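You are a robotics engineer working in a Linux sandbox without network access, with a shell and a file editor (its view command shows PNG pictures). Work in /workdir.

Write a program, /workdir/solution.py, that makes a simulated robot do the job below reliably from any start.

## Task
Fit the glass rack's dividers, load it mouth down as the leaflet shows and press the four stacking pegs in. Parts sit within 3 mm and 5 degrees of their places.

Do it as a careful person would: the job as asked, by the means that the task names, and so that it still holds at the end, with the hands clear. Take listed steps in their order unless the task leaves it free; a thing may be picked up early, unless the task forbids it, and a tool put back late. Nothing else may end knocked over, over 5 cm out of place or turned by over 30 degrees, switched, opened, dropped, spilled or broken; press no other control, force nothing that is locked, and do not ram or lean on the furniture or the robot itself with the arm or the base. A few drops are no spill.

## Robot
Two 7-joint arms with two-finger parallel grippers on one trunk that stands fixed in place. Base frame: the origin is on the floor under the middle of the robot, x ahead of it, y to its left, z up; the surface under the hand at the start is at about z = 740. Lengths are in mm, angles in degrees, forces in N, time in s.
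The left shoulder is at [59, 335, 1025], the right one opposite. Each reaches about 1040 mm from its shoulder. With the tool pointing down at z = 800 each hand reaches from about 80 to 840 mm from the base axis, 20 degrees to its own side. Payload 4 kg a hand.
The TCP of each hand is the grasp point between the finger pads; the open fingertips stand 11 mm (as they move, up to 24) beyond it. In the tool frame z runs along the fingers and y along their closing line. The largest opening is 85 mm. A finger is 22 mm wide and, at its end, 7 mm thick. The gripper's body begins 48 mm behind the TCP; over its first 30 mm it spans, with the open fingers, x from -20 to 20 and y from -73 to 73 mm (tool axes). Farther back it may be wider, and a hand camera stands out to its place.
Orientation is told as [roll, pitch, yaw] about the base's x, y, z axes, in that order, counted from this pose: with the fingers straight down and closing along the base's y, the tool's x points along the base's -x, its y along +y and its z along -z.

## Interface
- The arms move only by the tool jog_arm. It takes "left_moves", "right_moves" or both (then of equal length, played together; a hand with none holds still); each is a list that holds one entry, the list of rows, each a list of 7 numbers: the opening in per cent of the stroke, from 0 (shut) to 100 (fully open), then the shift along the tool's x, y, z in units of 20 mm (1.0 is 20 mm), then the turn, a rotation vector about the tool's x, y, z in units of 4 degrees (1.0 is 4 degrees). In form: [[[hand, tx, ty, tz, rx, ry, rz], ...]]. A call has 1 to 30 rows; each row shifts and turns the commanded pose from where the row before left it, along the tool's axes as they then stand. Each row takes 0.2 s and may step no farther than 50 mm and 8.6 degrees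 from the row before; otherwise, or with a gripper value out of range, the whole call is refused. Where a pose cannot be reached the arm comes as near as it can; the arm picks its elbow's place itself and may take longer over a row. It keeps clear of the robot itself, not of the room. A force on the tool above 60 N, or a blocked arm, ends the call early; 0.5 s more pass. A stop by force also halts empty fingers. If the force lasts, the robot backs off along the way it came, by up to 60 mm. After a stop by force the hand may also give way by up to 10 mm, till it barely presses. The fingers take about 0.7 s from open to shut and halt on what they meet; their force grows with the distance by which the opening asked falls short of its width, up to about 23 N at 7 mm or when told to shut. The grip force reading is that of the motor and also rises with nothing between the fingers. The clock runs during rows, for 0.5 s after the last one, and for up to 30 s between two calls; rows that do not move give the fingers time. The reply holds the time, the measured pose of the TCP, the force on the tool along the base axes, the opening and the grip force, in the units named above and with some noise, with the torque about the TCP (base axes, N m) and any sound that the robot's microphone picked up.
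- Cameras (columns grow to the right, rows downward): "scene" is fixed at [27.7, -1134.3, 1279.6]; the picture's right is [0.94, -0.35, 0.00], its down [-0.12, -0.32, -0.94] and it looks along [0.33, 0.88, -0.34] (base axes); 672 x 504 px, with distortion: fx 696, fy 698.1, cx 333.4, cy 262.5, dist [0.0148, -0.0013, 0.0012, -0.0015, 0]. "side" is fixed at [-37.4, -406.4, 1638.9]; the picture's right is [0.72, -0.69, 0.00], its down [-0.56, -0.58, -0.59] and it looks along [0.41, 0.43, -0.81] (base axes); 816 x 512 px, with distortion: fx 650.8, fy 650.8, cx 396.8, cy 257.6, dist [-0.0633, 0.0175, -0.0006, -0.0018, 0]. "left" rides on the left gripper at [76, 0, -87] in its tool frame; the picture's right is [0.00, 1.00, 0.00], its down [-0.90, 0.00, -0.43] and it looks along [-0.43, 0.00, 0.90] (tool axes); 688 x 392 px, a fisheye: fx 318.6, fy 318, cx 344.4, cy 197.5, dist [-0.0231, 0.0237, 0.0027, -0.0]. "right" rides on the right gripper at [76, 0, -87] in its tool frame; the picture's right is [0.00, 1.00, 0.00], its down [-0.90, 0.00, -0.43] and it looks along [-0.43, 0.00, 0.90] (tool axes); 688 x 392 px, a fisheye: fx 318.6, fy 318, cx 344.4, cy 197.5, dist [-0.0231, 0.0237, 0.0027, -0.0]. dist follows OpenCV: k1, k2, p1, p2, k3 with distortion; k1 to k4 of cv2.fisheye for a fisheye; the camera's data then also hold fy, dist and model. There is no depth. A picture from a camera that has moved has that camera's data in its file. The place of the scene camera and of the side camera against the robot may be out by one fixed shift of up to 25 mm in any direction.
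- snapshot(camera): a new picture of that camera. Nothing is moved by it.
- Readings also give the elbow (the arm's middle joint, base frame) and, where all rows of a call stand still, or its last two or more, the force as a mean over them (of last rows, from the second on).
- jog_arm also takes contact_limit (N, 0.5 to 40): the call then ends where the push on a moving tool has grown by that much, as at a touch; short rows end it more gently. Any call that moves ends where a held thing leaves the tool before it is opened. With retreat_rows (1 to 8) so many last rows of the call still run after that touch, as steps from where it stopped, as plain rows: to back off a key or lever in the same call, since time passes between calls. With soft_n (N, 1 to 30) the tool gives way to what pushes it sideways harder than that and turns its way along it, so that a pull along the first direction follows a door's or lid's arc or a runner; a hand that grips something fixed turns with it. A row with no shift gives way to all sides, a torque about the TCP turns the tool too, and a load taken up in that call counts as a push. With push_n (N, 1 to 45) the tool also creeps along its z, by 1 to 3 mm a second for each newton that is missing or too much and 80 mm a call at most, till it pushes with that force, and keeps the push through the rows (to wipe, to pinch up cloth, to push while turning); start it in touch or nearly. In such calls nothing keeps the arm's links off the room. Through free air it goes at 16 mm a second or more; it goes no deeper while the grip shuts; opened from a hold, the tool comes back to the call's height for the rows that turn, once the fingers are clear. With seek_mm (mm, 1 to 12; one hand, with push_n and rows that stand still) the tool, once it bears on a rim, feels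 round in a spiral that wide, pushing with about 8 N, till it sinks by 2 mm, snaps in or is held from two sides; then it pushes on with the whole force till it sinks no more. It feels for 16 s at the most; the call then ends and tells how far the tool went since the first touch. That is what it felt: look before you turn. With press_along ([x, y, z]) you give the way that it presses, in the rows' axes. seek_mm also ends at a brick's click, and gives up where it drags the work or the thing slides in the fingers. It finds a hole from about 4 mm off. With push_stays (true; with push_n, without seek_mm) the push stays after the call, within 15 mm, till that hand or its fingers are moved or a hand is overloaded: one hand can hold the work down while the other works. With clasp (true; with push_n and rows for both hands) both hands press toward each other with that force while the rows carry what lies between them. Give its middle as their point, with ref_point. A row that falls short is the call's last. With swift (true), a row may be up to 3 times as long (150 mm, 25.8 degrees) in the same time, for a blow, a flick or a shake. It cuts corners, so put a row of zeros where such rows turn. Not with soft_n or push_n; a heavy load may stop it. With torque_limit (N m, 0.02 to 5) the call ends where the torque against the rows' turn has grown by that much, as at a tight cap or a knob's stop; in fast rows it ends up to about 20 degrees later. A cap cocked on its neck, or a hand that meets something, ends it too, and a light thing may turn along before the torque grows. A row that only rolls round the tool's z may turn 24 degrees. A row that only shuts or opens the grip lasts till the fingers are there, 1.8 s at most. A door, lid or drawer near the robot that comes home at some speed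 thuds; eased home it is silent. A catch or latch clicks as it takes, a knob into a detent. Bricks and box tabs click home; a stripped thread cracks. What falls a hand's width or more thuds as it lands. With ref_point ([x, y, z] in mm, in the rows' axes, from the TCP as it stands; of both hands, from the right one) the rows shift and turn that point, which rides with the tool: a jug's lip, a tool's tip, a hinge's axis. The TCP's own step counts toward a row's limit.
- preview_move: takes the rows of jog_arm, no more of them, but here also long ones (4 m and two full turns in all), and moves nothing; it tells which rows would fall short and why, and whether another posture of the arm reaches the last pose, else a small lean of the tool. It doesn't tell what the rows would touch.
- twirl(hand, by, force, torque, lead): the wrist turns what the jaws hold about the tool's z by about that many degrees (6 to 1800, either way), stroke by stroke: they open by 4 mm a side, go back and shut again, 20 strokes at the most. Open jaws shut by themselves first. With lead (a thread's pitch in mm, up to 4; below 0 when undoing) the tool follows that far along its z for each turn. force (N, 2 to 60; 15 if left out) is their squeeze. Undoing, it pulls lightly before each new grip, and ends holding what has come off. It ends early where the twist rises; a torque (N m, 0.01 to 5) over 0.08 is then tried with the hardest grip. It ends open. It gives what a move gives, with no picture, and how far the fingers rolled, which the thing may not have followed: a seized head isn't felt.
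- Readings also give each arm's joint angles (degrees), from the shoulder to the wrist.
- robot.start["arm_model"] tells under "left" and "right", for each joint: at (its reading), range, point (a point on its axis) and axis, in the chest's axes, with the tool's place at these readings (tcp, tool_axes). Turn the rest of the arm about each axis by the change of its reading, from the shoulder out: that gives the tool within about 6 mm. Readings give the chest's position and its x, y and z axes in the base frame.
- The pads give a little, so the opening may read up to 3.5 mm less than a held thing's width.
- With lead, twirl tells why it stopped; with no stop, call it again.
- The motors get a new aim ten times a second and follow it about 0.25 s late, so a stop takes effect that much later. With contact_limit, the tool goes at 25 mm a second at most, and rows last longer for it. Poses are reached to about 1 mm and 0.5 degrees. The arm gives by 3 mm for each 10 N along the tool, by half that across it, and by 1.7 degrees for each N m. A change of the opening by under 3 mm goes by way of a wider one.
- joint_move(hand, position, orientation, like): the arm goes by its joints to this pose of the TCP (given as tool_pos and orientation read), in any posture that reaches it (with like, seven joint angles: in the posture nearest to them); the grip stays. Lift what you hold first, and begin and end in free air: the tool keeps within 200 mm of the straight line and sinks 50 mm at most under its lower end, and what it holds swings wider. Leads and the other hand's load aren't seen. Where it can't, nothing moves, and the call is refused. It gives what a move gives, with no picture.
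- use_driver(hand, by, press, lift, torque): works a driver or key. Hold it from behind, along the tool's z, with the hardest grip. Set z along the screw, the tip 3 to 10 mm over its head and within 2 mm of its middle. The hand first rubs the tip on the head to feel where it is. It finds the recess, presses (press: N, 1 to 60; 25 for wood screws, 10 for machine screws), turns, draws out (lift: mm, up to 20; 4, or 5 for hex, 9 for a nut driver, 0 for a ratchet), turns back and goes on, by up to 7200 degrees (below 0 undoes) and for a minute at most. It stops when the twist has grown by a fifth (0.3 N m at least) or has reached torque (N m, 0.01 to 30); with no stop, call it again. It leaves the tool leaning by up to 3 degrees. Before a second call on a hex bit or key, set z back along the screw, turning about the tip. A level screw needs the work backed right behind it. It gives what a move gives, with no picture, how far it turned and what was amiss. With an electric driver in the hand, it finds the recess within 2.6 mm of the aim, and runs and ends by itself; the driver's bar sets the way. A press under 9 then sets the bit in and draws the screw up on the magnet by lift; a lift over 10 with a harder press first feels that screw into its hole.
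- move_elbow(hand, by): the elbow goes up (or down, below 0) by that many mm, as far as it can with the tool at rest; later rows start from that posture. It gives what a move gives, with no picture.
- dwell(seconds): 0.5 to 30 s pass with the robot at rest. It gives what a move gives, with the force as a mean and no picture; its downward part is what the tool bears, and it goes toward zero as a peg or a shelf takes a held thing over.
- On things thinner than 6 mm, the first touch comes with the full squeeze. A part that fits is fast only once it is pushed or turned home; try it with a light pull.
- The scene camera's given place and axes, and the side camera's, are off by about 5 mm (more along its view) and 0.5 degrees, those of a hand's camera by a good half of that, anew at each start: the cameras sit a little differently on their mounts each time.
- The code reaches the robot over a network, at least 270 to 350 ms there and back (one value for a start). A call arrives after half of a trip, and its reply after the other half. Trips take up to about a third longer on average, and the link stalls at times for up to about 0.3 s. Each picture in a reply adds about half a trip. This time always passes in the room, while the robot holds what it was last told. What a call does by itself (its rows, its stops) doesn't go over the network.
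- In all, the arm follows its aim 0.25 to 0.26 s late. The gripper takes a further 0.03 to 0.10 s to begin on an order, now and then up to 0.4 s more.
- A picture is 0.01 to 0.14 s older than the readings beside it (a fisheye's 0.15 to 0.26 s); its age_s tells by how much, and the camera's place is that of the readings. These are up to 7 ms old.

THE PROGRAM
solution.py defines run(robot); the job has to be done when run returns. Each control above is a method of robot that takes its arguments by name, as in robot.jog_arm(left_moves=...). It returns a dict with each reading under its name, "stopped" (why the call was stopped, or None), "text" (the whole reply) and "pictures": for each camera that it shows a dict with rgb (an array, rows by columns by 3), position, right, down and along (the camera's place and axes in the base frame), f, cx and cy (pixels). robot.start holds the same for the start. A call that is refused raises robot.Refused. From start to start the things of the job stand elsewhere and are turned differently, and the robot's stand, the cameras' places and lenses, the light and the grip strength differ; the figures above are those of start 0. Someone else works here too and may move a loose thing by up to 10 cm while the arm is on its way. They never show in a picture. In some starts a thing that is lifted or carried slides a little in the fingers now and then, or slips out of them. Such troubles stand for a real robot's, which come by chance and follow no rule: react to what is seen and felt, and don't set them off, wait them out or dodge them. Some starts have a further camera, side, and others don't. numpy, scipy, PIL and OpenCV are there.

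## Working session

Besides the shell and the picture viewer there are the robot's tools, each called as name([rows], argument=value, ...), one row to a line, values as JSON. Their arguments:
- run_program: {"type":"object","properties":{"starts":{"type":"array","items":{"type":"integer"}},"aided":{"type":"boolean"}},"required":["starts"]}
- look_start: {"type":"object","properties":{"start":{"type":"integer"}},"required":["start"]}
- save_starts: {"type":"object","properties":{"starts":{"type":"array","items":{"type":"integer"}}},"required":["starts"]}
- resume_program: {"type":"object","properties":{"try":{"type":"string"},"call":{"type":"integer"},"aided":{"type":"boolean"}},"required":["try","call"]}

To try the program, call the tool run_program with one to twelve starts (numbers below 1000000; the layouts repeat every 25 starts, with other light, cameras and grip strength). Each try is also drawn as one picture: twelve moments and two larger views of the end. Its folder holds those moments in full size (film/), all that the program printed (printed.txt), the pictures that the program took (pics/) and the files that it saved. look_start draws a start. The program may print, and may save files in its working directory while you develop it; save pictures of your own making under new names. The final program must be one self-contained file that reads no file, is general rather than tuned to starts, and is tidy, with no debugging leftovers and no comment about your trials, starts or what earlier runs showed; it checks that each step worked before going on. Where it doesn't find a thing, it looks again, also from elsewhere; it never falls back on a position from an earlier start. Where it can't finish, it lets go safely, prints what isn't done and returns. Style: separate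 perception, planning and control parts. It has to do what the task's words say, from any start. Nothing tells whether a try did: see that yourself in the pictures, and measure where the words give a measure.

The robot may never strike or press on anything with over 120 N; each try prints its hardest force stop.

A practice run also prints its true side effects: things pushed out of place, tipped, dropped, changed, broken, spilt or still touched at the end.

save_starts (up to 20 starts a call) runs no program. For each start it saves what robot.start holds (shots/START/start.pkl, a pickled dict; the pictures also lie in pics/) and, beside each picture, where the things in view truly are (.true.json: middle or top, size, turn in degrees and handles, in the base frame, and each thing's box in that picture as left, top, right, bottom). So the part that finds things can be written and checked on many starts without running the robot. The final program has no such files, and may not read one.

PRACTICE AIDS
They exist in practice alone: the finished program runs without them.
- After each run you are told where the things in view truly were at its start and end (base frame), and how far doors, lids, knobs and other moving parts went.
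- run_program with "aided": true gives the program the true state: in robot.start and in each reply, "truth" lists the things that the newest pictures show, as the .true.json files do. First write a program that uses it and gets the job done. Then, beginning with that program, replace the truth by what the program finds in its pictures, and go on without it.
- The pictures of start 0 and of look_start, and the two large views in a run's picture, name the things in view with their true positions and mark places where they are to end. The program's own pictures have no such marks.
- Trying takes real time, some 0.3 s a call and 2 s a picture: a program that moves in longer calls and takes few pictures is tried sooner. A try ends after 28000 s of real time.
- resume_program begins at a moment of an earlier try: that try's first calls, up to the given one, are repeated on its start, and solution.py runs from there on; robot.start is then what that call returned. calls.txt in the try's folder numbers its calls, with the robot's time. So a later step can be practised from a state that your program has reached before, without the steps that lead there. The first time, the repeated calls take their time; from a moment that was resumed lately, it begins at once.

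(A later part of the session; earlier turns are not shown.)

```bash
cd /workdir; cat src/50_plan.py
```

```text
# ======================================================================================
# Planning
# ======================================================================================

SIDES = {"left": 1, "right": -1}
HIGH_HOVER, LOW_HOVER = 90.0, 42.0
HANDOVER_GAP = 120.0
FINGER_PLAY = 21.0
SHOVE = 50.0
ELBOW_SWINGS = np.radians([[20.0], [35.0], [50.0]])


def hand_angles(side, R):
    """The tool's lean as a level rotation vector, and its yaw counted within what this arm's wrist turns through."""
    axis = np.cross(-EZ, R[:, 2])
    lean = unit(axis) * angle_between(-EZ, R[:, 2])
    middle = 135.0 * SIDES[side]
    return np.array([lean[0], lean[1], middle + wrap(heading(from_rotvec(-lean) @ R @ -EX) - middle)])


def path_through(side, waypoints, step, turn_step=8.4):
    """Poses along straight lines through the waypoints, no more than a step apart, each waypoint twice."""
    poses = []
    for a, b in zip(waypoints, waypoints[1:]):
        first, last = hand_angles(side, a.R), hand_angles(side, b.R)
        change = np.hypot(*(last - first)[:2]) + abs(last[2] - first[2])
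        count = int(max(1, np.ceil(np.linalg.norm(b.p - a.p) / step), np.ceil(change / turn_step)))
        poses += poses[-1:]
        for share in np.arange(1, count + 1) / count:
            x, y, yaw = first + share * (last - first)
            poses.append(Pose(a.p + share * (b.p - a.p), from_rotvec([x, y, 0]) @ tool_axes(yaw)))
    return poses


def backed(tool, by):
    return tool.shifted(-by * tool.R[:, 2])


def raised(tool, by):
    return tool.shifted(by * EZ)


def entry_height(kind):
    """How far over its seat a part is held while the cameras check it."""
    return PIN + 16 if kind == "peg" else DIVIDER_HEIGHT + 18


def release_gap(kind):
    return 8.0 if kind in GLASSES else 11.0


def finger_floor(part):
    """How low the fingertips may go beside a part: clear of the trays' rims, unless it lies lower."""
    lowest = part.surface()[:, 2].min() + (-2.6 if part.kind in DIVIDERS else 1.0)
    return TABLE + TRAY_RIM if part.tilt < 20 else min(lowest, TABLE + TRAY_RIM)


def turns_of(kind):
    """The turns about its upright that leave a part looking the same."""
    return [level_pose(0, 0, 0, yaw) for yaw in range(0, 360, 180 if kind in DIVIDERS else 15)]


def divider_grips(tilt):
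    """Pinches on a divider's upper edge, deep or shallow; if it has fallen, also on its lower edge and its face."""
    for lean, along, way in itertools.product((0, 15, -15, 30, -30), (0, 10, 17, 52, 66, 80, 89), (-1, 1)):
        if along or way > 0:
            yield abs(lean) + 0.3 * abs(way * along + 6), tool_axes(0, lean), [way * along, 0, 40], 12
    if tilt < 20:
        yield from ((55 + 0.3 * abs(along + 6), TOOL_DOWN, [along, 0, 40], 0) for along in (-17, -10, 0, 10, 17))
        return
    for lean, along in itertools.product((0, 30, -30), (-66, 66, 0)):
        yield 80 + abs(lean), turn(EX, 180) @ tool_axes(0, lean), [along, 0, 14], 12
    spots = [(along, 0) for along in (20, 55, 68, 80, 89)] + [(along, 7) for along in range(78, 97, 3)]
    rise = abs(np.cos(np.radians(tilt)))
    depths = [(65, 7, 90)] + [(90, 1.8 + rise * DIVIDER_HEIGHT / 2, 180 - tilt)] * bool(rise < 0.7)
    for face, way, (along, lean), (cost, past, roll) in itertools.product((1, -1), (1, -1), spots, depths):
        axes, point = turn(EX, face * roll) @ turn(EY, -way * lean), [way * along, 0, DIVIDER_HEIGHT / 2]
        yield cost + 0.2 * abs(along - 55) + lean, axes, point, past - 0.1 * lean


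def glass_grips(kind, tilt):
    """Grips across a glass near its closed end; if it has fallen, also near its mouth, so as to hand it over."""
    for lean in range(-165, 181, 15):
        if abs(lean) <= (45 if tilt < 20 else 60):
            yield abs(lean), tool_axes(0, lean), [0, 0, 68 if abs(lean) <= 45 else height_of(kind) - 20], 12
        if tilt >= 20 and abs(lean) >= 60:
            for height, past in itertools.product((28, 16), (12, 6)):
                cost = 0.6 * abs(abs(lean) - min(tilt, 135)) + 28 - height + 3 * (12 - past)
                yield cost, tool_axes(0, lean), [0, 0, height], past


def peg_grips(tilt):
    """Grips across a peg's head; for one that has fallen they end short of the table, and some go from end to end."""
    if tilt < 60:
        yield from ((abs(lean), tool_axes(0, lean), [0, 0, 37], 12) for lean in range(-45, 46, 15))
    if tilt < 20:
        return
    for lean, sign in itertools.product(range(30, 151, 15), (1, -1)):
        cos, sin = np.cos(np.radians(lean)), np.sin(np.radians(lean))
        cost = 25 + 0.4 * min(abs(lean - 55), abs(lean - 100) + 10) + 20 * cos ** 6
        for extra, height, depth in ((0, 37, 7.5), (45, 28, 3.5)):
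            past = (depth - 11 * abs(cos)) / sin
            yield cost + extra, tool_axes(0, sign * lean), [0, 0, height - 0.5 * (12 - past) * cos], past
    for sign, (aside, past) in itertools.product((1, -1), ((0, 7.5), (2, 5.3), (-2, 5.3), (5.7, 5.3), (-5.7, 5.3))):
        yield 60 + abs(aside), turn(EX, sign * 90), [aside, 0, height_of("peg") / 2], past


def grips_for(kind, tilt):
    """Ways to hold a part, the best first: their cost, and the tool's pose in the part's frame.

    They are listed as cost, the tool's axes, a point of the part and how far the fingertips go past it.
    """
    rows = divider_grips(tilt) if kind in DIVIDERS else peg_grips(tilt) if kind == "peg" else glass_grips(kind, tilt)
    grips = [(cost, Pose(np.array(point, float), R), past) for cost, R, point, past in rows]
    return [(cost, backed(grip, fingertip(grip_width(kind, grip.inverse())) - past))
            for cost, grip, past in sorted(grips, key=lambda row: row[0])]


def taking_grips(kind, in_hand):
    """The grips with which the other hand can take over a part that is held in this way, each with its cost."""
    giver = hand_balls(round(grip_width(kind, in_hand)))
    centres = in_hand.inverse().apply(giver[:, :3])
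    for (cost, grip), spin in itertools.product(grips_for(kind, 0), turns_of(kind)[::1 if kind in DIVIDERS else 2]):
        taker = hand_balls(round(grip_width(kind, grip.inverse()) + FINGER_PLAY))
        if np.min(cdist(centres, (spin @ grip).apply(taker[:, :3])) - taker[:, 3] - giver[:, 3:]) > 12:
            yield cost, spin @ grip


def skews_for(part, grip):
    """By how many degrees the fingers may meet a part askew with this grip, each with its cost.

    A lying peg swings round between them. A divider that stands too far off for an upright hand tips in its clips;
    beyond their play that takes a shallow pinch, since a deep one would lever the tray up.
    """
    width = grip_width(part.kind, grip.inverse())
    if part.kind == "peg" and part.tilt >= 60:
        return [(0.8 * abs(skew), skew) for skew in (0, 15, -15, 30, -30) if abs(skew) < 30 or width <= 50]
    if part.kind not in DIVIDERS or part.tilt >= 20:
        return [(0.0, 0)]
    shallow = backed(grip, -fingertip(width)).p[2] > DIVIDER_HEIGHT - 15
    skews = (9, 11, 13) if shallow else (0, 2, 4, 6, 7)
    return [(4.0 * skew, signed) for skew in skews for signed in sorted({skew, -skew})]


def skewed(part, by):
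    """A part's pose once fingers that met it askew by so many degrees have turned it their way."""
    pivot, axis = (part.pose.apply(CLIP_TOP / 3 * EZ), part.lengthwise) if part.kind in DIVIDERS else (part.middle, EZ)
    return Pose(pivot, turn(axis, by)) @ part.pose.shifted(-pivot)


def is_tipped(part, skew):
    """Whether a part is a divider that is tipped in its clips, and so has to be drawn out along its own plane."""
    return part.kind in DIVIDERS and skew != 0


def free_run(part, way, obstacles):
    """How far a part can slide in a direction before it meets something, up to SHOVE mm."""
    steps = np.arange(0, SHOVE + 5, 2.0)
    points = part.surface() + steps[:, None, None] * way
    gaps = np.array([obstacle.distance(points).min(axis=1) for obstacle in obstacles])
    blocked = np.any(gaps < np.minimum(gaps[:, :1], 0) - 1, axis=0)
    return steps[blocked.argmax() if blocked.any() else -1] - 4


@dataclass
class Fetch:
    """A plan to pick a part up: which hand holds it how, and where it could then go."""
    cost: float
    side: str
    part: Part
    grip: Pose
    skew: float
    opening: float
    end: Pose

    @property
    def tool(self):
        return skewed(self.part, self.skew) @ self.grip


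class Planner:
    """Chooses grips, ways and viewpoints that are within reach and keep the hands clear of things."""

    def __init__(self, scene, start):
        self.scene = scene
        self.shoulder, self.bones = {}, {}
        chest = Pose(np.array(start["chest position"], float), np.array(start["chest axes"], float).T)
        for side in SIDES:
            model = start["arm_model"][side]
            shoulder, elbow, wrist = np.array(model["point"], float)[[1, 3, 5]]
            self.shoulder[side] = chest.apply(shoulder)
            self.bones[side] = np.linalg.norm([elbow - shoulder, wrist - elbow, model["tcp"] - wrist], axis=1)
        self.random = np.random.default_rng(0)
        self.daring = 0.0

    def whim(self):
        """A random cost that makes plans differ after setbacks."""
        return self.daring * self.random.random()

    def spare(self, side, tool):
        """How far a pose is from the nearest of the arm's limits, in mm or thirds of a degree; the elbow may swing."""
        (upper, fore, hand), sign = self.bones[side], SIDES[side]
        arm = backed(tool, hand).p - self.shoulder[side]
        length = np.linalg.norm(arm)
        stretch = min(upper + fore - 8 - length, 0.4 * (length - 270))
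        if stretch < 0:
            return stretch
        along, ahead = arm / length, (upper ** 2 - fore ** 2 + length ** 2) / (2 * length)
        up = unit(EZ - along[2] * along)
        swings = np.cos(ELBOW_SWINGS) * up + sign * np.sin(ELBOW_SWINGS) * np.cross(up, along)
        forearm = unit(arm - ahead * along - np.sqrt(upper ** 2 - ahead ** 2) * swings) @ tool.R
        bend = np.degrees(np.arccos(forearm[:, 2]))
        yaw = sign * hand_angles(side, tool.R)[2]
        roll = yaw + wrap(sign * np.degrees(np.arctan2(-forearm[:, 1], -forearm[:, 0])) - yaw)
        lift = np.degrees(np.arcsin(along[2]) + np.arccos(ahead / upper))
        wrist = np.minimum.reduce([112 - bend, 0.5 * (bend - 8), roll - 3, 357 - roll]).max()
        return min(stretch, 3 * min(wrist, 92 - lift, yaw + 42, 305 - yaw))

    def strain(self, side, *tools):
        """0 where the arm reaches all these poses at ease, more near its limits, infinite beyond them."""
        spare = min(self.spare(side, tool) for tool in tools)
        return np.inf if spare < 0 else max(0.0, 0.4 * (36 - spare))

    @staticmethod
    def room(tools, opening, obstacles, floor=TABLE + TRAY_RIM):
        """The hand's least clearance in these poses; its fingertips may go down to the floor."""
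        balls = hand_balls(round(opening))
        lowest = np.where(balls[:, 2] > -15, floor, TABLE + TRAY_RIM + 4) + balls[:, 3]
        least = 10.0
        for tool in tools:
            points = tool.apply(balls[:, :3])
            if (points[:, 2] < lowest).any():
                return -1.0
            for group in (balls[:, 2] > -60, balls[:, 2] <= -60):
                least = clearance(obstacles, points[group], balls[group, 3], least)
            if least < 0:
                break
        return least

    def pick_room(self, part, tool, opening, but=None):
        """The least clearance while the hand comes down on a part, closes on it and lifts it."""
        obstacles, floor = self.scene.obstacles(but or part) + self.scene.fittings, finger_floor(part)
        width = grip_width(part.kind, tool.inverse() @ part.pose)
        least = self.room([backed(tool, by) for by in (0, 20, LOW_HOVER, HIGH_HOVER)], opening, obstacles, floor)
        for closing, lifts in (((opening + width) / 2, (0,)), (width, (0, 20, LOW_HOVER, HIGH_HOVER))):
            if least > 0:
                least = min(least, self.room([raised(tool, by) for by in lifts], closing, obstacles, floor - 0.5))
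        return least

    def best_few(self, options, room_of, count=3):
        """Of (cost, *rest) options the few cheapest, a lack of room counted in; those without room are left out."""
        kept = []
        for cost, *rest in sorted((option for option in options if np.isfinite(option[0])), key=lambda o: o[0]):
            if len(kept) >= count and cost > kept[count - 1][0]:
                break
            room = room_of(*rest)
            if room > 1.0:
                kept = sorted(kept + [(cost + 60 / room - 6, *rest)], key=lambda option: option[0])
        return kept[:count]

    def turn_cost(self, side, a, b):
        return 0.06 * np.abs(hand_angles(side, a.R) - hand_angles(side, b.R)).sum() + self.whim()

    def seats(self, side, kind, in_hand, targets, coming_from, but=None):
        """Ways to set a held part at one of the targets: cost, the target's index and the part's pose there."""
        options, rise = [], entry_height(kind)
        loose = [part for part in self.scene.loose if part is not but]
        for index, target in enumerate(targets):
            if clearance(loose, Part(kind, target).surface()) < -1:
                continue
            near_first = 0.03 * (500 - np.linalg.norm(target.p[:2] - self.shoulder[side][:2]))
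            for spin in turns_of(kind):
                tool = target @ spin @ in_hand.inverse()
                if tool.R[2, 2] > (0.05 if kind == "peg" else -0.45) or abs(tool.R[2, 1]) > 0.3:
                    continue
                cost = self.strain(side, tool, raised(tool, rise + 25)) + self.turn_cost(side, coming_from, tool)
                options.append((cost + near_first + 0.03 * SIDES[side] * target.p[1], index, target @ spin))
        obstacles = self.scene.obstacles(but) + self.scene.fittings

        def room_of(_, seat):
            tool = seat @ in_hand.inverse()
            sweep = [raised(tool, by) for by in (0, 20, rise, HIGH_HOVER)]
            opening = grip_width(kind, in_hand) + release_gap(kind)
            return self.room(sweep, opening, obstacles, finger_floor(Part(kind, seat)))

        return self.best_few(options, room_of)

    def picks(self, side, part, grip, now, but):
        """Ways to come down on a part with this grip: cost, the grip as turned round the part, skew and opening."""
        options, width = [], grip_width(part.kind, grip.inverse())
        for skew_cost, skew in skews_for(part, grip):
            pose, span = skewed(part, skew), width + 0.6 * abs(skew)
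            for held in (spin @ grip for spin in turns_of(part.kind)):
                tool = pose @ held
                if tool.R[2, 2] < -0.45 and (part.kind != "peg" or abs(tool.R[2, 1]) < 0.3):
                    lifted = tool if is_tipped(part, skew) else raised(tool, HIGH_HOVER)
                    cost = self.strain(side, tool, backed(tool, HIGH_HOVER), lifted)
                    cost += skew_cost + 30 * tool.R[2, 1] ** 2 + self.turn_cost(side, now, tool)
                    options += [(cost + extra, held, skew, span + gap)
                                for extra, gap in ((0, FINGER_PLAY), (4, 11), (12, 6))]

        def room_of(held, skew, opening):
            return self.pick_room(part, skewed(part, skew) @ held, opening, but)

        return self.best_few(options, room_of, 2)

    def fetches(self, part, targets, hands, but=None, enough=6):
        """Plans to pick a part up such that it can be set at one of the targets, if any are given; the best first."""
        plans = []
        for (grip_cost, grip), side in itertools.product(grips_for(part.kind, part.tilt), SIDES):
            if len(plans) >= enough and (enough == 1 or grip_cost > plans[enough - 1].cost):
                break
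            picks = self.picks(side, part, grip, hands[side], but)
            if not picks or (targets is None and not any(taking_grips(part.kind, grip.inverse()))):
                continue
            across = 0.2 * max(0.0, -SIDES[side] * (part.middle[1] - self.scene.rack.p[1]))
            ends = [(0, 0, None)] if targets is None else self.seats(
                side, part.kind, grip.inverse(), targets, part.pose @ picks[0][1], but or part)
            plans += [Fetch(grip_cost + across + cost + end_cost, side, part, *pick, seat and seat @ grip)
                      for (cost, *pick), (end_cost, _, seat) in itertools.product(picks, ends[:2])]
            plans.sort(key=lambda plan: plan.cost)
        return plans

    def route(self, side, start, goal, opening, load=None, others=(), but=None):
        """Waypoints that lead up, across and down to the goal by a short, safe way; None if there are none."""
        balls = np.vstack([hand_balls(round(opening))[::5], body_balls()])
        if load is not None:
            balls = np.vstack([balls, np.column_stack([load, np.zeros(len(load))])])
        tall = list(others) + ([self.scene.leaflet] if self.scene.leaflet else [])
        low = [obstacle for obstacle in self.scene.obstacles(but) if obstacle is not self.scene.leaflet]

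        def gaps(*tools):
            """The room beyond the safe margins: beside the tall things, and over the table and the low ones."""
            points = np.vstack([tool.apply(balls[:, :3]) for tool in tools])
            radii = np.tile(balls[:, 3], len(tools))
            over, under = np.min(points[:, 2] - radii) - TABLE - CLIP_TOP - 12, points[:, 2] - radii < TABLE + 190
            if over > -1 and under.any():
                over = min(over, clearance(low, points[under], radii[under], 15) - 14)
            return clearance(tall, points, radii, 12) - 8, over

        def column(end, tight):
            free = []
            for tool in (raised(end, by) for by in np.arange(0, 300, 10)):
                beside, over = gaps(tool)
                if beside < tight or self.spare(side, tool) < min(0, self.spare(side, end) - 8):
                    break
                free += [tool] * bool(over > 0)
            return free[:1] + free[1:14:3]

        def free(a, b):
            if (id(a), id(b)) not in tried:
                tools = [a] + path_through(side, [a, b], 15.0)
                beside, over = gaps(*tools)
                leaving, arriving = any(a is tool for tool in exits), any(b is tool for tool in entries)
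                tried[id(a), id(b)] = (over > -1 and beside >= min(tight_start * leaving, tight_goal * arriving)
                                       and min(self.spare(side, tool) for tool in tools[::3]) >= least_spare)
            return tried[id(a), id(b)]

        def length(way):
            points = np.array([tool.p for tool in (start, *way, goal)])
            return np.linalg.norm(np.diff(points, axis=0), axis=1).sum() + 0.5 * points[:, 2].max() + 15 * len(way)

        tight_start, tight_goal = min(0, gaps(start)[0] - 1), np.clip(gaps(goal)[0] - 1, -8, 0)
        least_spare = min(0, self.spare(side, start) - 8)
        exits, entries, tried = column(start, tight_start), column(goal, tight_goal), {}
        if not exits or not entries:
            return None
        detours = [()] + [(via,) for via in self.vias(side, exits[0], entries[0]) if min(gaps(via)) > 0]
        for way in sorted(((a, *detour, b) for a in exits for b in entries for detour in detours), key=length):
            if all(free(a, b) for a, b in zip(way, way[1:])):
                return [*way, goal]
        return None

    def vias(self, side, a, b):
        """Poses by way of which the hand might get from one pose to another."""
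        yaw = (hand_angles(side, a.R)[2] + hand_angles(side, b.R)[2]) / 2
        spots = [point + shift for point in (a.p, (a.p + b.p) / 2, b.p)
                 for shift in (0, -130 * EX, 130 * SIDES[side] * EY, 130 * (SIDES[side] * EY - EX))]
        poses = [Pose(np.array([*spot[:2], z]), R) for spot in spots for R in (a.R, b.R, tool_axes(yaw))
                 for z in (max(a.p[2], b.p[2]), max(min(a.p[2], b.p[2]) + 80, TABLE + 230))]
        return [pose for pose in poses if self.spare(side, pose) > 0]

    def viewpoints(self, side, point, now, distance, earlier=()):
        """Poses from which a hand's camera looks down on a point, from another side than the earlier views."""
        options, obstacles = [], self.scene.obstacles()
        for yaw, lean in itertools.product(range(0, 360, 30), (0, 15, -15, -30, 30)):
            R = tool_axes(yaw, lean)
            sight = R @ turn(EY, -14) @ EZ
            tool = Pose(point - distance * sight - R @ CAMERA_ON_TOOL, R)
            cost = sum(1.5 * max(0.0, 42 - angle_between(sight, point - view.pose.p)) for view in earlier)
            cost += 40 * (self.scene.leaflet.distance(point - np.outer((60, 120, 180), sight)).min() < 10)
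            cost += self.strain(side, tool) + self.turn_cost(side, now, tool) + 0.3 * abs(lean + 5)
            options.append((cost, tool))
        return [tool for _, tool in self.best_few(options, lambda tool: self.room([tool], STROKE, obstacles), 5)]

    def lookouts(self, side, part, now, avoid):
        """Poses from which the idle hand's camera sees a part over the rack from aside, the best first."""
        options, sign = [], SIDES[side]
        glance = turn(EY, -12) @ turn(EX, 14 * sign)
        for swing, distance, roll in itertools.product(range(-40, 61, 10), (330, 370, 420), (0, 25, 50)):
            away = turn(EZ, sign * (90 + swing)) @ EX
            sight = from_rotvec(42 * np.cross(EZ, away)) @ tool_axes(sign * swing) @ glance
            R = sight @ turn(EZ, -sign * roll) @ glance.T
            tool = Pose(part.middle - distance * sight[:, 2] - R @ CAMERA_ON_TOOL, R)
            edge_on = abs(unit(sight[:, 2] * [1, 1, 0]) @ part.pose.R[:, 0]) if part.kind in DIVIDERS else 0
            cost = 0.1 * (distance - 330) + 0.05 * (abs(swing) + roll) + 40 * edge_on ** 6
            options.append((self.strain(side, tool) + cost + 0.03 * np.linalg.norm(tool.p - now.p) + self.whim(), tool))
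        obstacles = self.scene.obstacles() + list(avoid)
        return [tool for _, tool in self.best_few(options, lambda tool: self.room([tool], STROKE, obstacles) - 5, 4)]

    def pushes(self, part, point):
        """Sides and poses in which shut fingertips touch this point on a part's top, the best first."""
        options = []
        for side, yaw, lean in itertools.product(SIDES, range(0, 360, 15), (0, 15, -15)):
            tool = backed(Pose(point, tool_axes(part.pose.yaw + yaw, lean)), fingertip(0))
            across = 30 * abs(tool.R[:, 0] @ part.pose.R[:, 0]) if part.kind in DIVIDERS else 0
            options.append((self.strain(side, tool, raised(tool, HIGH_HOVER)) + abs(lean) + across
                            + self.turn_cost(side, Pose(point, TOOL_DOWN), tool), side, tool))
        obstacles = [obstacle for obstacle in self.scene.obstacles() if obstacle.distance(point) > 8]
        found = self.best_few(options, lambda _, tool: self.room([raised(tool, -3), raised(tool, 30)], 0, obstacles), 6)
        return [option[1:] for option in found]

    def free_spots(self, but):
        """Level spots on and beside the trays with room round them, the best few on either side of the rack."""
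        scene, spots = self.scene, []
        others = scene.obstacles(but) + scene.fittings
        for tray in scene.trays:
            points = tray.apply(box_corners(np.arange(-105, 106, 35), (-220, -75, -38, 0, 38, 75, 220), (0,)))
            points[:, 2] = scene.floor(points)
            rooms = np.array([clearance(others, point[None] + 12 * EZ, enough=90) for point in points])
            for _ in range(3):
                best = np.argmax(rooms - 0.1 * np.abs(points[:, 0] - 500))
                spots += [points[best]] * bool(rooms[best] > 50)
                rooms[np.linalg.norm(points - points[best], axis=1) < 80] = 0
        return spots

    def stopovers(self, part, targets, hands):
        """Sets of poses in which a round part can be put down so as to get a better grip on it, the best set first."""
        spots = sorted(self.free_spots(part), key=lambda spot: np.linalg.norm(spot - part.middle))
        for spot in spots if part.tilt < 45 else ():
            yield [Pose(spot, np.eye(3))]
        for spot in spots:
            middle = spot + radius_of(part.kind, part.height / 2) * EZ
            axes = [turn(EZ, yaw) @ EX for yaw in range(0, 360, 60)]
            lying = [Part(part.kind, Pose(middle - axis * part.height / 2, axes_around(axis))) for axis in axes]
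            yield [each.pose for each in lying if self.fetches(each, targets, hands, but=part, enough=1)]

    def destinations(self, part, targets, hands):
        """Where to take a part, the best first: to the targets, to the other hand (None) or to a stopover."""
        if part.kind == "peg":
            return itertools.chain([targets], self.stopovers(part, targets, hands))
        return [None, targets] if part.kind in GLASSES and part.tilt > 45 else [targets, None]

    def handovers(self, side, kind, in_hand, hands):
        """Ways to pass a held part to the other hand: its pose in the air and that hand's grip, the best first."""
        other, options = next(each for each in SIDES if each != side), []
        spot = np.array([min(self.scene.leaflet.pose.p[0] - 140, 500), 0, TABLE + 260])
        for cost, grip in itertools.islice(taking_grips(kind, in_hand), 10):
            for R in Rotation.random(600, self.random).as_matrix():
                tools = {side: Pose(spot, R) @ in_hand.inverse(), other: Pose(spot, R) @ grip}
                if all(tool.R[2, 2] < -0.1 and SIDES[each] * tool.R[1, 2] < -0.3 for each, tool in tools.items()):
                    effort = sum(self.strain(each, tool, backed(tool, HANDOVER_GAP)) + 10 * abs(tool.R[0, 2] - 0.3)
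                                 + 20 * tool.R[2, 2] + self.turn_cost(each, hands[each], tool)
                                 for each, tool in tools.items())
                    options.append((cost + effort, Pose(spot, R), grip))
        options = sorted((option for option in options if np.isfinite(option[0])), key=lambda option: option[0])
        return [option[1:] for option in options[:8]]

    def shoves_toward(self, part, way, run, obstacles):
        """Ways for shut fingertips to push a part so far in this direction: cost, side, start and end."""
        options, floor = [], finger_floor(part)
        reach = DIVIDER_HALF - 10 if part.kind in DIVIDERS else part.height / 2 - 5
        for along, depth, yaw in itertools.product((0, reach, -reach), (12, 0), heading(way) + np.arange(0, 360, 90)):
            point = part.middle + along * part.lengthwise
            tip = Pose(np.array([*point[:2], max(floor + 2, point[2] - depth)]), tool_axes(yaw))
            starts = (backed(tip, fingertip(0)).shifted(-by * way) for by in range(10, 140, 3))
            start = next((start for start in starts if self.room([start], 0, [part], floor) > 4), None)
            for side in SIDES if start else ():
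                end = start.shifted((run + 6) * way)
                cost = self.strain(side, start, end, raised(start, HIGH_HOVER)) - 0.03 * SIDES[side] * point[1]
                cost += self.turn_cost(side, Pose(point, TOOL_DOWN), start) - 0.5 * depth
                options.append((cost + 0.3 * abs(np.cross(way, point - part.middle)[2]), side, start, end))

        def room_of(_, start, end):
            sweep = [raised(tool, by) for tool in (start, end) for by in (0, 20, LOW_HOVER, HIGH_HOVER)]
            return self.room(sweep + [start.shifted((end.p - start.p) / 2)], 0, obstacles, floor)

        return self.best_few(options, room_of, 2)

    def shoves(self, part):
        """Sides, starts and ends for pushing a fallen part out to where it can be gripped, the best first."""
        options, obstacles = [], self.scene.obstacles(part) + self.scene.fittings
        for way in circle(16) @ turn(EZ, heading(part.lengthwise)).T:
            run = free_run(part, way, obstacles)
            pushes = self.shoves_toward(part, way, run, obstacles) if run > 9 else []
            moved = Part(part.kind, part.pose.shifted(run * way))
            freed = bool(pushes) and any(self.picks(side, moved, grip, pushes[0][2], part)
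                                         for _, grip in grips_for(part.kind, part.tilt) for side in SIDES)
            options += [(cost - 60 * freed - 0.5 * run, *rest) for cost, *rest in pushes]
        return [option[1:] for option in sorted(options, key=lambda option: option[0])[:4]]
```

```bash
cd /workdir; grep -n "" runs/036_start302/log.txt | sed -n '/PLAN .* peg/,$p' | grep -E "PLAN|HELD|INHAND|SETBACK|seek|MEASURE peg|slid|LOST|FOUND" | cut -c1-230 | head -70
```

```text
451:PLAN right peg at [338.7   5.3 749.3] tilt 90 cost 43.9 skew 0 open 40 tool [343.6  18.1 768.2] [ -14.3    5.5 -111.1] end [385.7 130.  827.4] [   1.4  -75.  -178.9] (2.8s)
463:HELD peg w 18.0 in hand [-35.3  -0.1  29.2] ax[ 97   0 -26] yaw179.6 (3.3s)
468:  INHAND peg [-38.4  -0.1  19.8] ax[100   0   6] yaw1.8 fit 0.12 (0.2s)
469:  slid 0.0 (0.4s)
479:MEASURE peg [-108.  108.] err [0. 0. 0.] fit 0.00 d [0. 0. 0.] (0.1s)
489:MEASURE peg [-108.  108.] err [ 0. -0.  0.] fit 0.00 d [ 0.  0. -0.] (0.1s)
491:PLAN left peg at [436.4 465.2 754. ] tilt 87 cost 137.2 skew 0 open 40 tool [445.9 459.6 776.8] [12.4 28.1  6.6] end [386.6 -91.9 824.1] [ 16.6 -57.7  16.1] (8.0s)
502:HELD peg w 18.8 in hand [20.7 -0.1 39.4] ax[-87   0 -50] yaw27.8 (8.5s)
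507:  INHAND peg [19.1  0.3 40.2] ax[-86   0 -50] yaw27.4 fit 0.68 (0.1s)
508:  slid 1.9 (0.2s)
513:     #480 l t840.8 n3 [381.5 -98.1 835.9] e [-3.2 -4.9 -1.3] [ 21. -57.  20.] F [2.1 1.8 9.3] w 18.8  {'push_n': 12.0, 'seek_mm': 4.0}  {'the left tool went since the first touch': [-3.0, -4.9, -1.0]}
520:  INHAND peg [17.8  0.7 40.1] ax[-86   0 -52] yaw26.7 fit 0.56 (0.3s)
521:  slid 1.4 (0.5s)
522:!! SETBACK in put_in : the stacking peg met something on its way in
527:  INHAND peg [17.6  1.  40.6] ax[-85  -1 -53] yaw26.1 fit 0.71 (0.1s)
528:  slid 0.6 (0.2s)
534:     #496 l t875.2 n3 [390.9 -95.2 830.9] e [ 4.4  1.5 -5.3] [ 14. -57.  15.] F [0.7 0.2 1.6] w 18.8  {'push_n': 12.0, 'seek_mm': 4.0} stopped in row 3 (left hand): it sank and bears again, or is held from two sides; the comma
540:  INHAND peg [17.2  0.8 42.8] ax[-87   0 -49] yaw27.7 fit 0.46 (0.3s)
541:  slid 4.5 (0.4s)
542:!! SETBACK in put_in : the stacking peg met something on its way in
553:  INHAND peg [17.   0.8 42.5] ax[-88   0 -48] yaw28.3 fit 0.38 (0.3s)
554:  slid 0.7 (1.1s)
561:     #519 l t919.6 n3 [ 374.7 -107.9  823.2] e [-2.8 -0.4 -9.8] [ 32. -54.  31.] F [0.2 0.7 2.5] w 18.8  {'push_n': 12.0, 'seek_mm': 4.0} stopped in row 3 (left hand): it sank and bears again, or is held from two sides; the co
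570:MEASURE peg [-108. -108.] err [ 0. -0.  0.] fit 0.00 d [ 0. -0. -0.] (0.1s)
578:MEASURE peg [-108. -108.] err [ 0. -0.  0.] fit 0.00 d [ 0.  0. -0.] (0.1s)
583:PLAN left peg at [323.1 308.9 767.6] tilt 0 cost 14.8 skew 0 open 40 tool [323.1 308.9 789.4] [  0.   0. -15.] end [404.1 -91.9 835.7] [ 0.  -0.  16.4] (0.7s)
592:HELD peg w 18.6 in hand [ 0.1 -0.  49.2] ax[   0    0 -100] yaw165.2 (1.1s)
597:  INHAND peg [ 0.5  0.2 47.6] ax[   2    0 -100] yaw165.2 fit 0.50 (0.3s)
598:  slid 2.5 (0.4s)
610:MEASURE peg [-108. -108.] err [0.3 1.9 1.3] fit 0.93 d [ 0.3 -0.1  1.9] (0.1s)
612:PLAN left peg at [489.9 531.2 767.4] tilt 0 cost 1.4 skew 0 open 40 tool [489.9 531.2 789.3] [ 0.  0. -0.] end [614.7 129.4 835.7] [ 0.  -0.   1.5] (0.6s)
622:HELD peg w 18.9 in hand [-0.3  0.  48.5] ax[   0    0 -100] yaw179.7 (1.0s)
627:  INHAND peg [ 0.1  0.2 48. ] ax[   1    0 -100] yaw179.7 fit 0.57 (0.3s)
628:  slid 0.9 (0.5s)
640:MEASURE peg [108. 108.] err [0.2 1.5 0.3] fit 1.00 d [ 0.  -0.2  1.5] (0.1s)
674:!! FOUND peg [311.9 157.8 749.7] tilt 89 fit 0.67
677:PLAN left peg at [311.9 157.8 749.7] tilt 89 cost 40.9 skew 0 open 40 tool [326.5 147.5 769. ] [ 16.7  23.8 -35.1] end [604.1 -96.6 831.9] [ 31.4 -51.2  31.5] (8.0s)
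686:HELD peg w 18.5 in hand [30.2  0.  40.1] ax[-87   0 -49] yaw-0.4 (8.4s)
691:  INHAND peg [27.3  0.6 41.1] ax[-85  -1 -52] yaw-0.6 fit 0.79 (0.1s)
692:  slid 3.2 (0.2s)
705:MEASURE peg [ 108. -108.] err [0.1 2.1 0.7] fit 0.94 d [-0.   0.1  2.1] (0.1s)
707:PLAN right peg at [ 296.9 -140.2  750.4] tilt 90 cost 67.6 skew 0 open 40 tool [ 287.9 -143.3  767.3] [-1.5 -0.6 22. ] end [381.3 122.6 823.3] [   2.5  -90.  -178.4] (6.7s)
716:HELD peg w 18.5 in hand [-36.3   0.1  16.8] ax[100   0   1] yaw-90.4 (7.0s)
722:  INHAND peg [-35.7  -0.3  15.1] ax[100   0   0] yaw-90.0 fit 0.70 (0.1s)
723:  slid 2.2 (0.2s)
732:MEASURE peg [-108.  108.] err [0.6 1.1 0.4] fit 0.99 d [0.6 0.1 1.1] (0.1s)
754:MEASURE peg [108. 108.] err [0.  1.1 0.4] fit 0.97 d [-0.  -0.   1.1] (0.1s)
755:MEASURE peg [ 108. -108.] err [0.5 1.8 1.5] fit 1.00 d [0.4 0.3 1.8] (0.0s)
756:MEASURE peg [-108.  108.] err [0.2 1.6 0.4] fit 0.91 d [0.1 0.2 1.6] (0.0s)
757:MEASURE peg [-108. -108.] err [0.4 0.8 1.2] fit 0.71 d [ 0.4 -0.2  0.8] (0.0s)
```

```bash
cd /workdir; sed -n '462,570p' runs/036_start302/log.txt | cut -c1-260
```

```text
     #433 r t725.3 n2 [344.6  19.8 768.6] e [-0.1  0.1  0.1] [ -14.    6. -114.] F [ 0.1  0.5 -1.1] w 18.0    
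HELD peg w 18.0 in hand [-35.3  -0.1  29.2] ax[ 97   0 -26] yaw179.6 (3.3s)
     #436 r t733.2 n26 [385.9 130.2 857.7] e [ 0.4  0.1 -0.2] [   1.  -75. -179.] F [-0.6 -0.6  0.5] w 18.0    
     look v105 right [385.9 130.2 857.7] call 437
     look v106 left [360.5 347.3 936.2] call 438
  rack [514.7  24.1] 1.09 share 0.87 (0.0s)
  INHAND peg [-38.4  -0.1  19.8] ax[100   0   6] yaw1.8 fit 0.12 (0.2s)
  slid 0.0 (0.4s)
     #439 r t735.9 n2 [385.5 130.  846.5] e [-0.1  0.3  0.6] [   1.  -75. -179.] F [-0.1  0.3 -0.9] w 18.0    
     #440 r t737.6 n4 [385.3 128.8 835.9] e [-0.4 -0.7  0.3] [   1.  -75. -179.] F [-0.5  0.9 -0.4] w 18.0  {'contact_limit': 4.0}  
     #441 r t739.6 n6 [385.1 128.9 818. ] e [-0.5 -0.3  7.3] [   1.  -76. -179.] F [-3.6 -4.  13.9] w 18.0  {'contact_limit': 20.4}  
     #442 r t741.0 n2 [384.6 128.4 818.2] e [-0.5 -0.5  0.2] [   1.  -76. -179.] F [0.7 1.8 1.5] w 18.0    
     #443 r t742.4 n2 [384.5 128.2 818.1] e [-0.4 -0.5  0. ] [   1.  -76. -179.] F [-0.6 -0.2  0.2] w 28.8    
     #444 r t745.1 n9 [385.8 128.1 908.1] e [ 1.1 -0.4  0. ] [   1.  -76. -179.] F [ 0.3 -0.3 -0.1] w 28.8    
     look v107 right [385.8 128.1 908.1] call 445
     look v108 left [360.5 347.3 936.1] call 446
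  rack [514.8  24. ] 1.09 share 0.96 (0.0s)
MEASURE peg [-108.  108.] err [0. 0. 0.] fit 0.00 d [0. 0. 0.] (0.1s)
     look v109 left [360.5 347.3 936.1] call 447
     #449 r t754.5 n30 [443.2 -50.9 926.3] e [0.2 1.1 0.2] [ 37.  -3. -12.] F [-0.4 -0.7 -0.4] w 85.1 TW[-16.  31. -42. 113. 153. -30.  -9.]   
     #450 r t757.2 n9 [450.5 -76.6 928.9] e [-0.2 -0.6  0.5] [41.  7. 10.] F [-0.5  0.4  0.7] w 85.1 TW[-21.  38. -42. 105. 154. -45.  15.]   
     look v110 right [450.5 -76.6 928.9] call 451
     #453 r t762.3 n14 [ 446.5 -441.2 1033.4] e [1.5 0.8 3.4] [ 0. -0.  0.] F [ 0.2 -0.1 -0.3] w 85.1 TW[ -1.  14.  19.  94. 175. -73.  21.]   
!! untwist right -> [ 445.2 -442.  1029.7] [-63.  30. -72.  92.  29.  79. 167.] (0.0s)
     #456 l t778.8 n11 [425.1 139.  942.4] e [ 0.6 -2.3  2.1] [-0. -0. 30.] F [-0.5  0.9 -0.2] w 84.9    
     look v111 left [425.1 139.  942.4] call 457
  rack [514.7  24.5] 1.07 share 0.94 (0.0s)
MEASURE peg [-108.  108.] err [ 0. -0.  0.] fit 0.00 d [ 0.  0. -0.] (0.1s)
     #459 r t791.4 n14 [ 403.4 -306.   939.1] e [-0.7  0.2  0.8] [ 48.   6. -22.] F [-0.4 -0.1  0.7] w 85.1    
PLAN left peg at [436.4 465.2 754. ] tilt 87 cost 137.2 skew 0 open 40 tool [445.9 459.6 776.8] [12.4 28.1  6.6] end [386.6 -91.9 824.1] [ 16.6 -57.7  16.1] (8.0s)
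     #462 l t796.1 n13 [488.7 442.2 853.7] e [ 0.8  1.2 -0.4] [13. 28.  6.] F [-0.7  0.6 -0.1] w 40.0    
     look v112 left [488.7 442.2 853.7] call 463
  recheck p[ 0.6 -2.  -0.2]:0.98 (0.2s)
     #464 l t798.3 n3 [464.5 450.  812.5] e [-0.1  0.7 -0.9] [12. 27.  8.] F [ 0.4  0.  -0.9] w 40.0    
     look v113 left [464.5 450.  812.5] call 465
     #466 l t800.2 n2 [463.5 448.3 814.7] e [ 0.2 -0.4 -0.1] [12. 25.  8.] F [-0.5 -0.2  0. ] w 40.0    
     #467 l t801.5 n2 [463.  449.4 814.8] e [-0.2  0.1  0.4] [12. 26.  8.] F [ 0.7  0.1 -0.5] w 40.0    
     #468 l t804.4 n10 [444.  458.2 777.5] e [-1.5  0.6  0.5] [12. 26.  8.] F [-0.5 -0.8 -0.2] w 40.0  {'contact_limit': 4.0}  
     #469 l t805.7 n2 [445.4 457.5 777.9] e [-0.8  0.2  0.9] [12. 26.  8.] F [-0.7 -0.5  0.5] w 40.0    
     #470 l t807.4 n2 [445.2 457.5 777.8] e [-0.7  0.1  0.4] [12. 26.  7.] F [ 0.1  0.  -0.9] w 18.8    
HELD peg w 18.8 in hand [20.7 -0.1 39.4] ax[-87   0 -50] yaw27.8 (8.5s)
     #473 l t816.0 n30 [384.4 -92.3 853.5] e [-1.6 -0.3 -0.5] [ 16. -58.  16.] F [ 0.2  0.5 -0.4] w 18.8    
     look v114 left [384.4 -92.3 853.5] call 474
     look v115 right [ 403.4 -306.   939.1] call 475
  rack [514.  24.] 1.11 share 0.81 (0.0s)
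  INHAND peg [19.1  0.3 40.2] ax[-86   0 -50] yaw27.4 fit 0.68 (0.1s)
  slid 1.9 (0.2s)
     #476 l t818.8 n2 [383.  -92.9 839.7] e [-1.   0.3 -1.4] [ 16. -58.  16.] F [ 0.1  0.  -0.8] w 18.8    
     #477 l t820.1 n2 [383.8 -93.6 841.9] e [-0.8 -0.3 -0. ] [ 16. -57.  16.] F [1.6 0.  0. ] w 18.8    
     #478 l t821.6 n4 [383.7 -93.6 837.4] e [-0.8 -0.6  6.3] [ 16. -57.  16.] F [ 0.3 -0.1  1.3] w 18.8  {'contact_limit': 4.0} stopped in row 4 (left hand): the force on the tool changed by as much as was asked; the commanded pose now li 
     #479 l t823.4 n6 [384.7 -93.2 837.2] e [ 1.   0.4 23.4] [ 17. -57.  16.] F [ 0.5 -0.2  2.2] w 18.8  {'contact_limit': 18.7} stopped in row 4 (left hand): the force on the tool changed by as much as was asked; the commanded pose now li 
     #480 l t840.8 n3 [381.5 -98.1 835.9] e [-3.2 -4.9 -1.3] [ 21. -57.  20.] F [2.1 1.8 9.3] w 18.8  {'push_n': 12.0, 'seek_mm': 4.0}  {'the left tool went since the first touch': [-3.0, -4.9, -1.0]}
     #481 l t842.4 n5 [378.7 -99.  836.3] e [-2.8 -0.9 17.3] [ 21. -56.  20.] F [-0.5 -0.1  3.5] w 18.8  {'contact_limit': 10.7} stopped in row 4 (left hand): the force on the tool changed by as much as was asked; the commanded pose now li 
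     #482 l t843.7 n2 [379.1 -99.  836.5] e [0.4 0.  0.2] [ 20. -56.  20.] F [0.8 0.3 4.1] w 18.8    
     #483 l t845.8 n6 [384.  -91.9 876.8] e [-0.   1.3 -1.3] [ 16. -57.  15.] F [-0.7  0.7  0.2] w 18.8    
     look v116 left [384.  -91.9 876.8] call 484
     look v117 right [ 403.4 -306.   939.1] call 485
  rack [513.6  21.9] 1.56 share 0.91 (0.0s)
  INHAND peg [17.8  0.7 40.1] ax[-86   0 -52] yaw26.7 fit 0.56 (0.3s)
  slid 1.4 (0.5s)
!! SETBACK in put_in : the stacking peg met something on its way in
     #488 l t850.1 n4 [385.5 -97.  852.2] e [ 0.9 -0.5 -0.1] [ 16. -56.  16.] F [0.1 0.8 0.4] w 18.8    
     look v118 left [385.5 -97.  852.2] call 489
     look v119 right [ 403.4 -306.   939.1] call 490
  rack [513.6  22. ] 1.52 share 0.81 (0.0s)
  INHAND peg [17.6  1.  40.6] ax[-85  -1 -53] yaw26.1 fit 0.71 (0.1s)
  slid 0.6 (0.2s)
     #491 l t852.7 n2 [384.7 -97.5 839.2] e [ 0.1 -1.  -1.5] [ 15. -56.  16.] F [ 0.9  0.2 -0.4] w 18.8    
     #492 l t854.0 n2 [383.9 -96.  841.5] e [-0.7 -0.1 -0.1] [ 16. -56.  16.] F [ 0.8 -0.3 -0.1] w 18.8    
     #493 l t855.2 n2 [384.2 -96.4 841.3] e [-0.8  0.1  0.5] [ 16. -56.  16.] F [ 0.9 -0.2  0.4] w 18.8    
     #494 l t856.9 n4 [385.5 -96.5 836.7] e [0.4 0.1 6.3] [ 16. -56.  16.] F [-0.1  0.3  0. ] w 18.8  {'contact_limit': 4.0} stopped in row 4 (left hand): the force on the tool changed by as much as was asked; the commanded pose now li 
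     #495 l t858.7 n6 [386.5 -96.7 836.2] e [ 1.  -0.2 24.2] [ 16. -57.  16.] F [0.7 1.2 2.1] w 18.8  {'contact_limit': 20.0} stopped in row 4 (left hand): the force on the tool changed by as much as was asked; the commanded pose now li 
     #496 l t875.2 n3 [390.9 -95.2 830.9] e [ 4.4  1.5 -5.3] [ 14. -57.  15.] F [0.7 0.2 1.6] w 18.8  {'push_n': 12.0, 'seek_mm': 4.0} stopped in row 3 (left hand): it sank and bears again, or is held from two sides; the commanded pose is now th {'the left too
     #497 l t876.9 n6 [391.4 -95.  830.1] e [ 0.5  0.2 22.5] [ 15. -58.  15.] F [0.8 1.6 1.5] w 18.8  {'contact_limit': 18.4} stopped in row 4 (left hand): the force on the tool changed by as much as was asked; the commanded pose now li 
     #498 l t879.0 n6 [385.2 -96.2 877.6] e [ 0.6  0.3 -0.1] [ 16. -55.  16.] F [0.1 0.2 0. ] w 18.8    
     look v120 left [385.2 -96.2 877.6] call 499
     look v121 right [ 403.4 -306.   939.1] call 500
  rack [508.4  18.3] 1.13 share 0.93 (0.0s)
  INHAND peg [17.2  0.8 42.8] ax[-87   0 -49] yaw27.7 fit 0.46 (0.3s)
  slid 4.5 (0.4s)
!! SETBACK in put_in : the stacking peg met something on its way in
     #502 l t887.4 n26 [ 448.   456.5 1027.5] e [ 3.   0.4 -2.5] [-0.  1. -0.] F [ 0.2 -0.5 -0.2] w 18.8    
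     #504 r t891.5 n14 [ 445.  -443.7 1028.4] e [-0.   0.2 -1.6] [ 0.  0. -0.] F [ 0.3 -0.6 -0.5] w 85.1    
!! untwist right -> [ 444.8 -443.5 1029.9] [-64.  32. -76.  92.  32.  81. 164.] (0.0s)
     #508 r t897.6 n16 [ 416.  -319.1  922.6] e [ 0.8 -1.4 -1.5] [ 53.  17. -35.] F [ 0.3 -0.6  0.5] w 85.1    
     #510 l t904.5 n27 [ 377.  -106.8  852.5] e [-1.2  0.3  0. ] [ 30. -52.  31.] F [ 0.1 -0.4  0.1] w 18.8    
     look v122 left [ 377.  -106.8  852.5] call 511
     look v123 right [ 415.7 -319.1  922.7] call 512
  rack [508.3  18.7] 1.27 share 0.76 (0.0s)
  rack [508.3  18.7] 1.26 share 0.76 (0.0s)
  rack [508.3  18.7] 1.26 share 0.77 (0.0s)
  INHAND peg [17.   0.8 42.5] ax[-88   0 -48] yaw28.3 fit 0.38 (0.3s)
  slid 0.7 (1.1s)
     #513 l t907.9 n2 [ 376.9 -106.7  840.7] e [-1.3  0.4  1. ] [ 31. -52.  31.] F [ 0.5  0.5 -0.7] w 18.8    
     #514 l t909.2 n2 [ 378.7 -106.5  838.9] e [-0.2  0.8 -0.2] [ 31. -52.  31.] F [0.1 0.2 0.4] w 18.8    
     #515 l t910.5 n2 [ 378.2 -108.1  839.6] e [-0.1 -0.6 -0.2] [ 31. -53.  31.] F [-1.2 -0.2 -0.3] w 18.8    
     #516 l t911.8 n2 [ 377.8 -106.7  839.6] e [-0.4  0.  -0.2] [ 31. -53.  31.] F [ 0.4  0.1 -0.5] w 18.8    
     #517 l t913.4 n3 [ 378.3 -106.6  833.8] e [-0.1  0.5  4. ] [ 30. -53.  31.] F [-1.1 -0.3  0.4] w 18.8  {'contact_limit': 4.0} stopped in row 3 (left hand): the force on the tool changed by as much as was asked; the commanded pose now li 
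     #518 l t915.1 n6 [ 377.5 -107.5  833. ] e [-0.8 -0.9 23.5] [ 31. -53.  31.] F [-2.  -0.6  1. ] w 18.8  {'contact_limit': 19.6} stopped in row 4 (left hand): the force on the tool changed by as much as was asked; the commanded pose now li 
     #519 l t919.6 n3 [ 374.7 -107.9  823.2] e [-2.8 -0.4 -9.8] [ 32. -54.  31.] F [0.2 0.7 2.5] w 18.8  {'push_n': 12.0, 'seek_mm': 4.0} stopped in row 3 (left hand): it sank and bears again, or is held from two sides; the commanded pose is now th {'the left 
     #520 l t921.4 n6 [ 374.  -108.7  822.9] e [-0.7 -0.8 19.8] [ 32. -55.  32.] F [-0.5  0.5  3.1] w 18.8  {'contact_limit': 17.5} stopped in row 5 (left hand): the force on the tool changed by as much as was asked; the commanded pose now li 
     #521 l t922.7 n2 [ 374.3 -108.3  822.9] e [0.3 0.4 0. ] [ 31. -55.  31.] F [-1.5 -0.3  3.1] w 18.8    
     #522 l t924.0 n2 [ 374.5 -107.6  823.4] e [0.2 0.7 0.5] [ 31. -55.  30.] F [ 0.  -0.2  3. ] w 18.8    
     #523 l t925.5 n2 [ 375.5 -107.2  822.1] e [ 1.2  1.1 -0.8] [ 31. -55.  30.] F [ 0.6  0.  -0.1] w 29.7    
     #524 l t928.1 n9 [ 375.8 -105.5  912.6] e [1.  2.4 0. ] [ 31. -54.  31.] F [-0.5  0.6 -0.8] w 29.1    
     look v124 left [ 375.8 -105.5  912.6] call 525
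     look v125 right [ 415.8 -319.   922.7] call 526
  rack [509.3  18.6] 1.44 share 0.87 (0.0s)
MEASURE peg [-108. -108.] err [ 0. -0.  0.] fit 0.00 d [ 0. -0. -0.] (0.1s)
```

```bash
cd /workdir; python3 /tmp/a7.py | cut -c1-220
```

```text
blue 207 [0.33 0.47 0.7  0.85] [(0.33, '021_start14', 206), (0.4, '021_start14', 194)]
yellow 165 [0.66 0.7  0.74 0.87] []
clear 200 [0.48 0.53 0.57 0.68] []
green 209 [0.54 0.6  0.68 0.82] []
brass 203 [0.39 0.44 0.49 0.65] [(0.39, '025_start204', 407), (0.41, '026_start241', 411)]
peg 272 [0.12 0.34 0.42 0.62] [(0.12, '036_start302', 468), (0.3, '020_start65', 506), (0.33, '035_start96', 536), (0.35, '033_start18', 543), (0.38, '026_start217', 487), (0.38, '035_start95', 842), (0.38, '036_start302
-120 1 seek 0 setback 0 nosnap 0
-60 18 seek 10 setback 2 nosnap 1
-45 3 seek 0 setback 0 nosnap 0
-30 6 seek 1 setback 0 nosnap 0
-15 2 seek 0 setback 0 nosnap 0
0 196 seek 3 setback 0 nosnap 0
15 16 seek 0 setback 0 nosnap 0
30 15 seek 5 setback 0 nosnap 0
45 2 seek 0 setback 0 nosnap 0
60 1 seek 0 setback 0 nosnap 0
75 2 seek 1 setback 0 nosnap 1
90 7 seek 1 setback 0 nosnap 0
020_start65 499 18.8 (0, 0, -100) [0.3] seek 1 snap 1 set 0 [0.97]
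020_start65 529 18.8 (1, 0, -100) [0.79] seek 1 snap 1 set 0 [1.0]
025_start200 441 19.2 (-87, 0, -50) [0.46] seek 1 snap 1 set 0 [0.74, 0.94]
025_start202 433 18.2 (-87, 0, -50) [] seek 0 snap 0 set 1 []
025_start210 499 18.7 (97, -1, -26) [0.72] seek 1 snap 1 set 0 [0.94]
033_start118 537 18.3 (50, 0, -87) [0.7] seek 1 snap 1 set 0 [0.97, 1.0]
033_start143 478 19.1 (-87, -1, -50) [0.69] seek 1 snap 1 set 0 [0.95]
033_start143 578 19.1 (50, 0, -87) [0.81] seek 1 snap 1 set 0 [1.0, 1.0]
033_start68 465 19.0 (-87, -1, -50) [0.58] seek 1 snap 1 set 0 [0.94]
033_start68 562 18.9 (50, 0, -87) [0.57] seek 1 snap 1 set 0 [1.0, 0.84]
033_start72 456 18.7 (100, 0, 1) [0.75] seek 1 snap 1 set 0 [0.98]
033_start73 521 18.9 (50, 0, -87) [0.83] seek 1 snap 1 set 0 [0.98, 0.88]
033_start93 455 19.3 (-87, 0, -50) [0.68] seek 1 snap 1 set 0 [0.86, 0.94]
035_start193 449 19.1 (-87, 0, -50) [0.68] seek 1 snap 1 set 0 [0.94]
035_start193 483 18.6 (0, -1, -100) [0.47] seek 1 snap 1 set 0 [0.99]
035_start218 451 18.7 (-87, -1, -50) [0.63] seek 1 snap 1 set 0 [0.96, 1.0]
035_start43 507 18.8 (-87, -1, -50) [0.73] seek 1 snap 1 set 0 [0.94]
035_start94 472 18.4 (-86, 0, -51) [0.77] seek 1 snap 1 set 0 [0.91]
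036_start168 458 18.7 (-86, 1, -50) [0.73] seek 1 snap 1 set 0 [0.96]
036_start168 552 18.9 (50, 0, -87) [0.64] seek 1 snap 1 set 0 [1.0, 1.0]
036_start300 525 19.0 (-50, 0, -87) [0.66] seek 1 snap 1 set 0 [0.85]
036_start302 463 18.0 (97, 0, -26) [0.12] seek 0 snap 0 set 0 [0.0, 0.0]
036_start302 502 18.8 (-87, 0, -50) [0.68, 0.56, 0.71, 0.46, 0.38] seek 3 snap 0 set 2 [0.0, 0.0]
```

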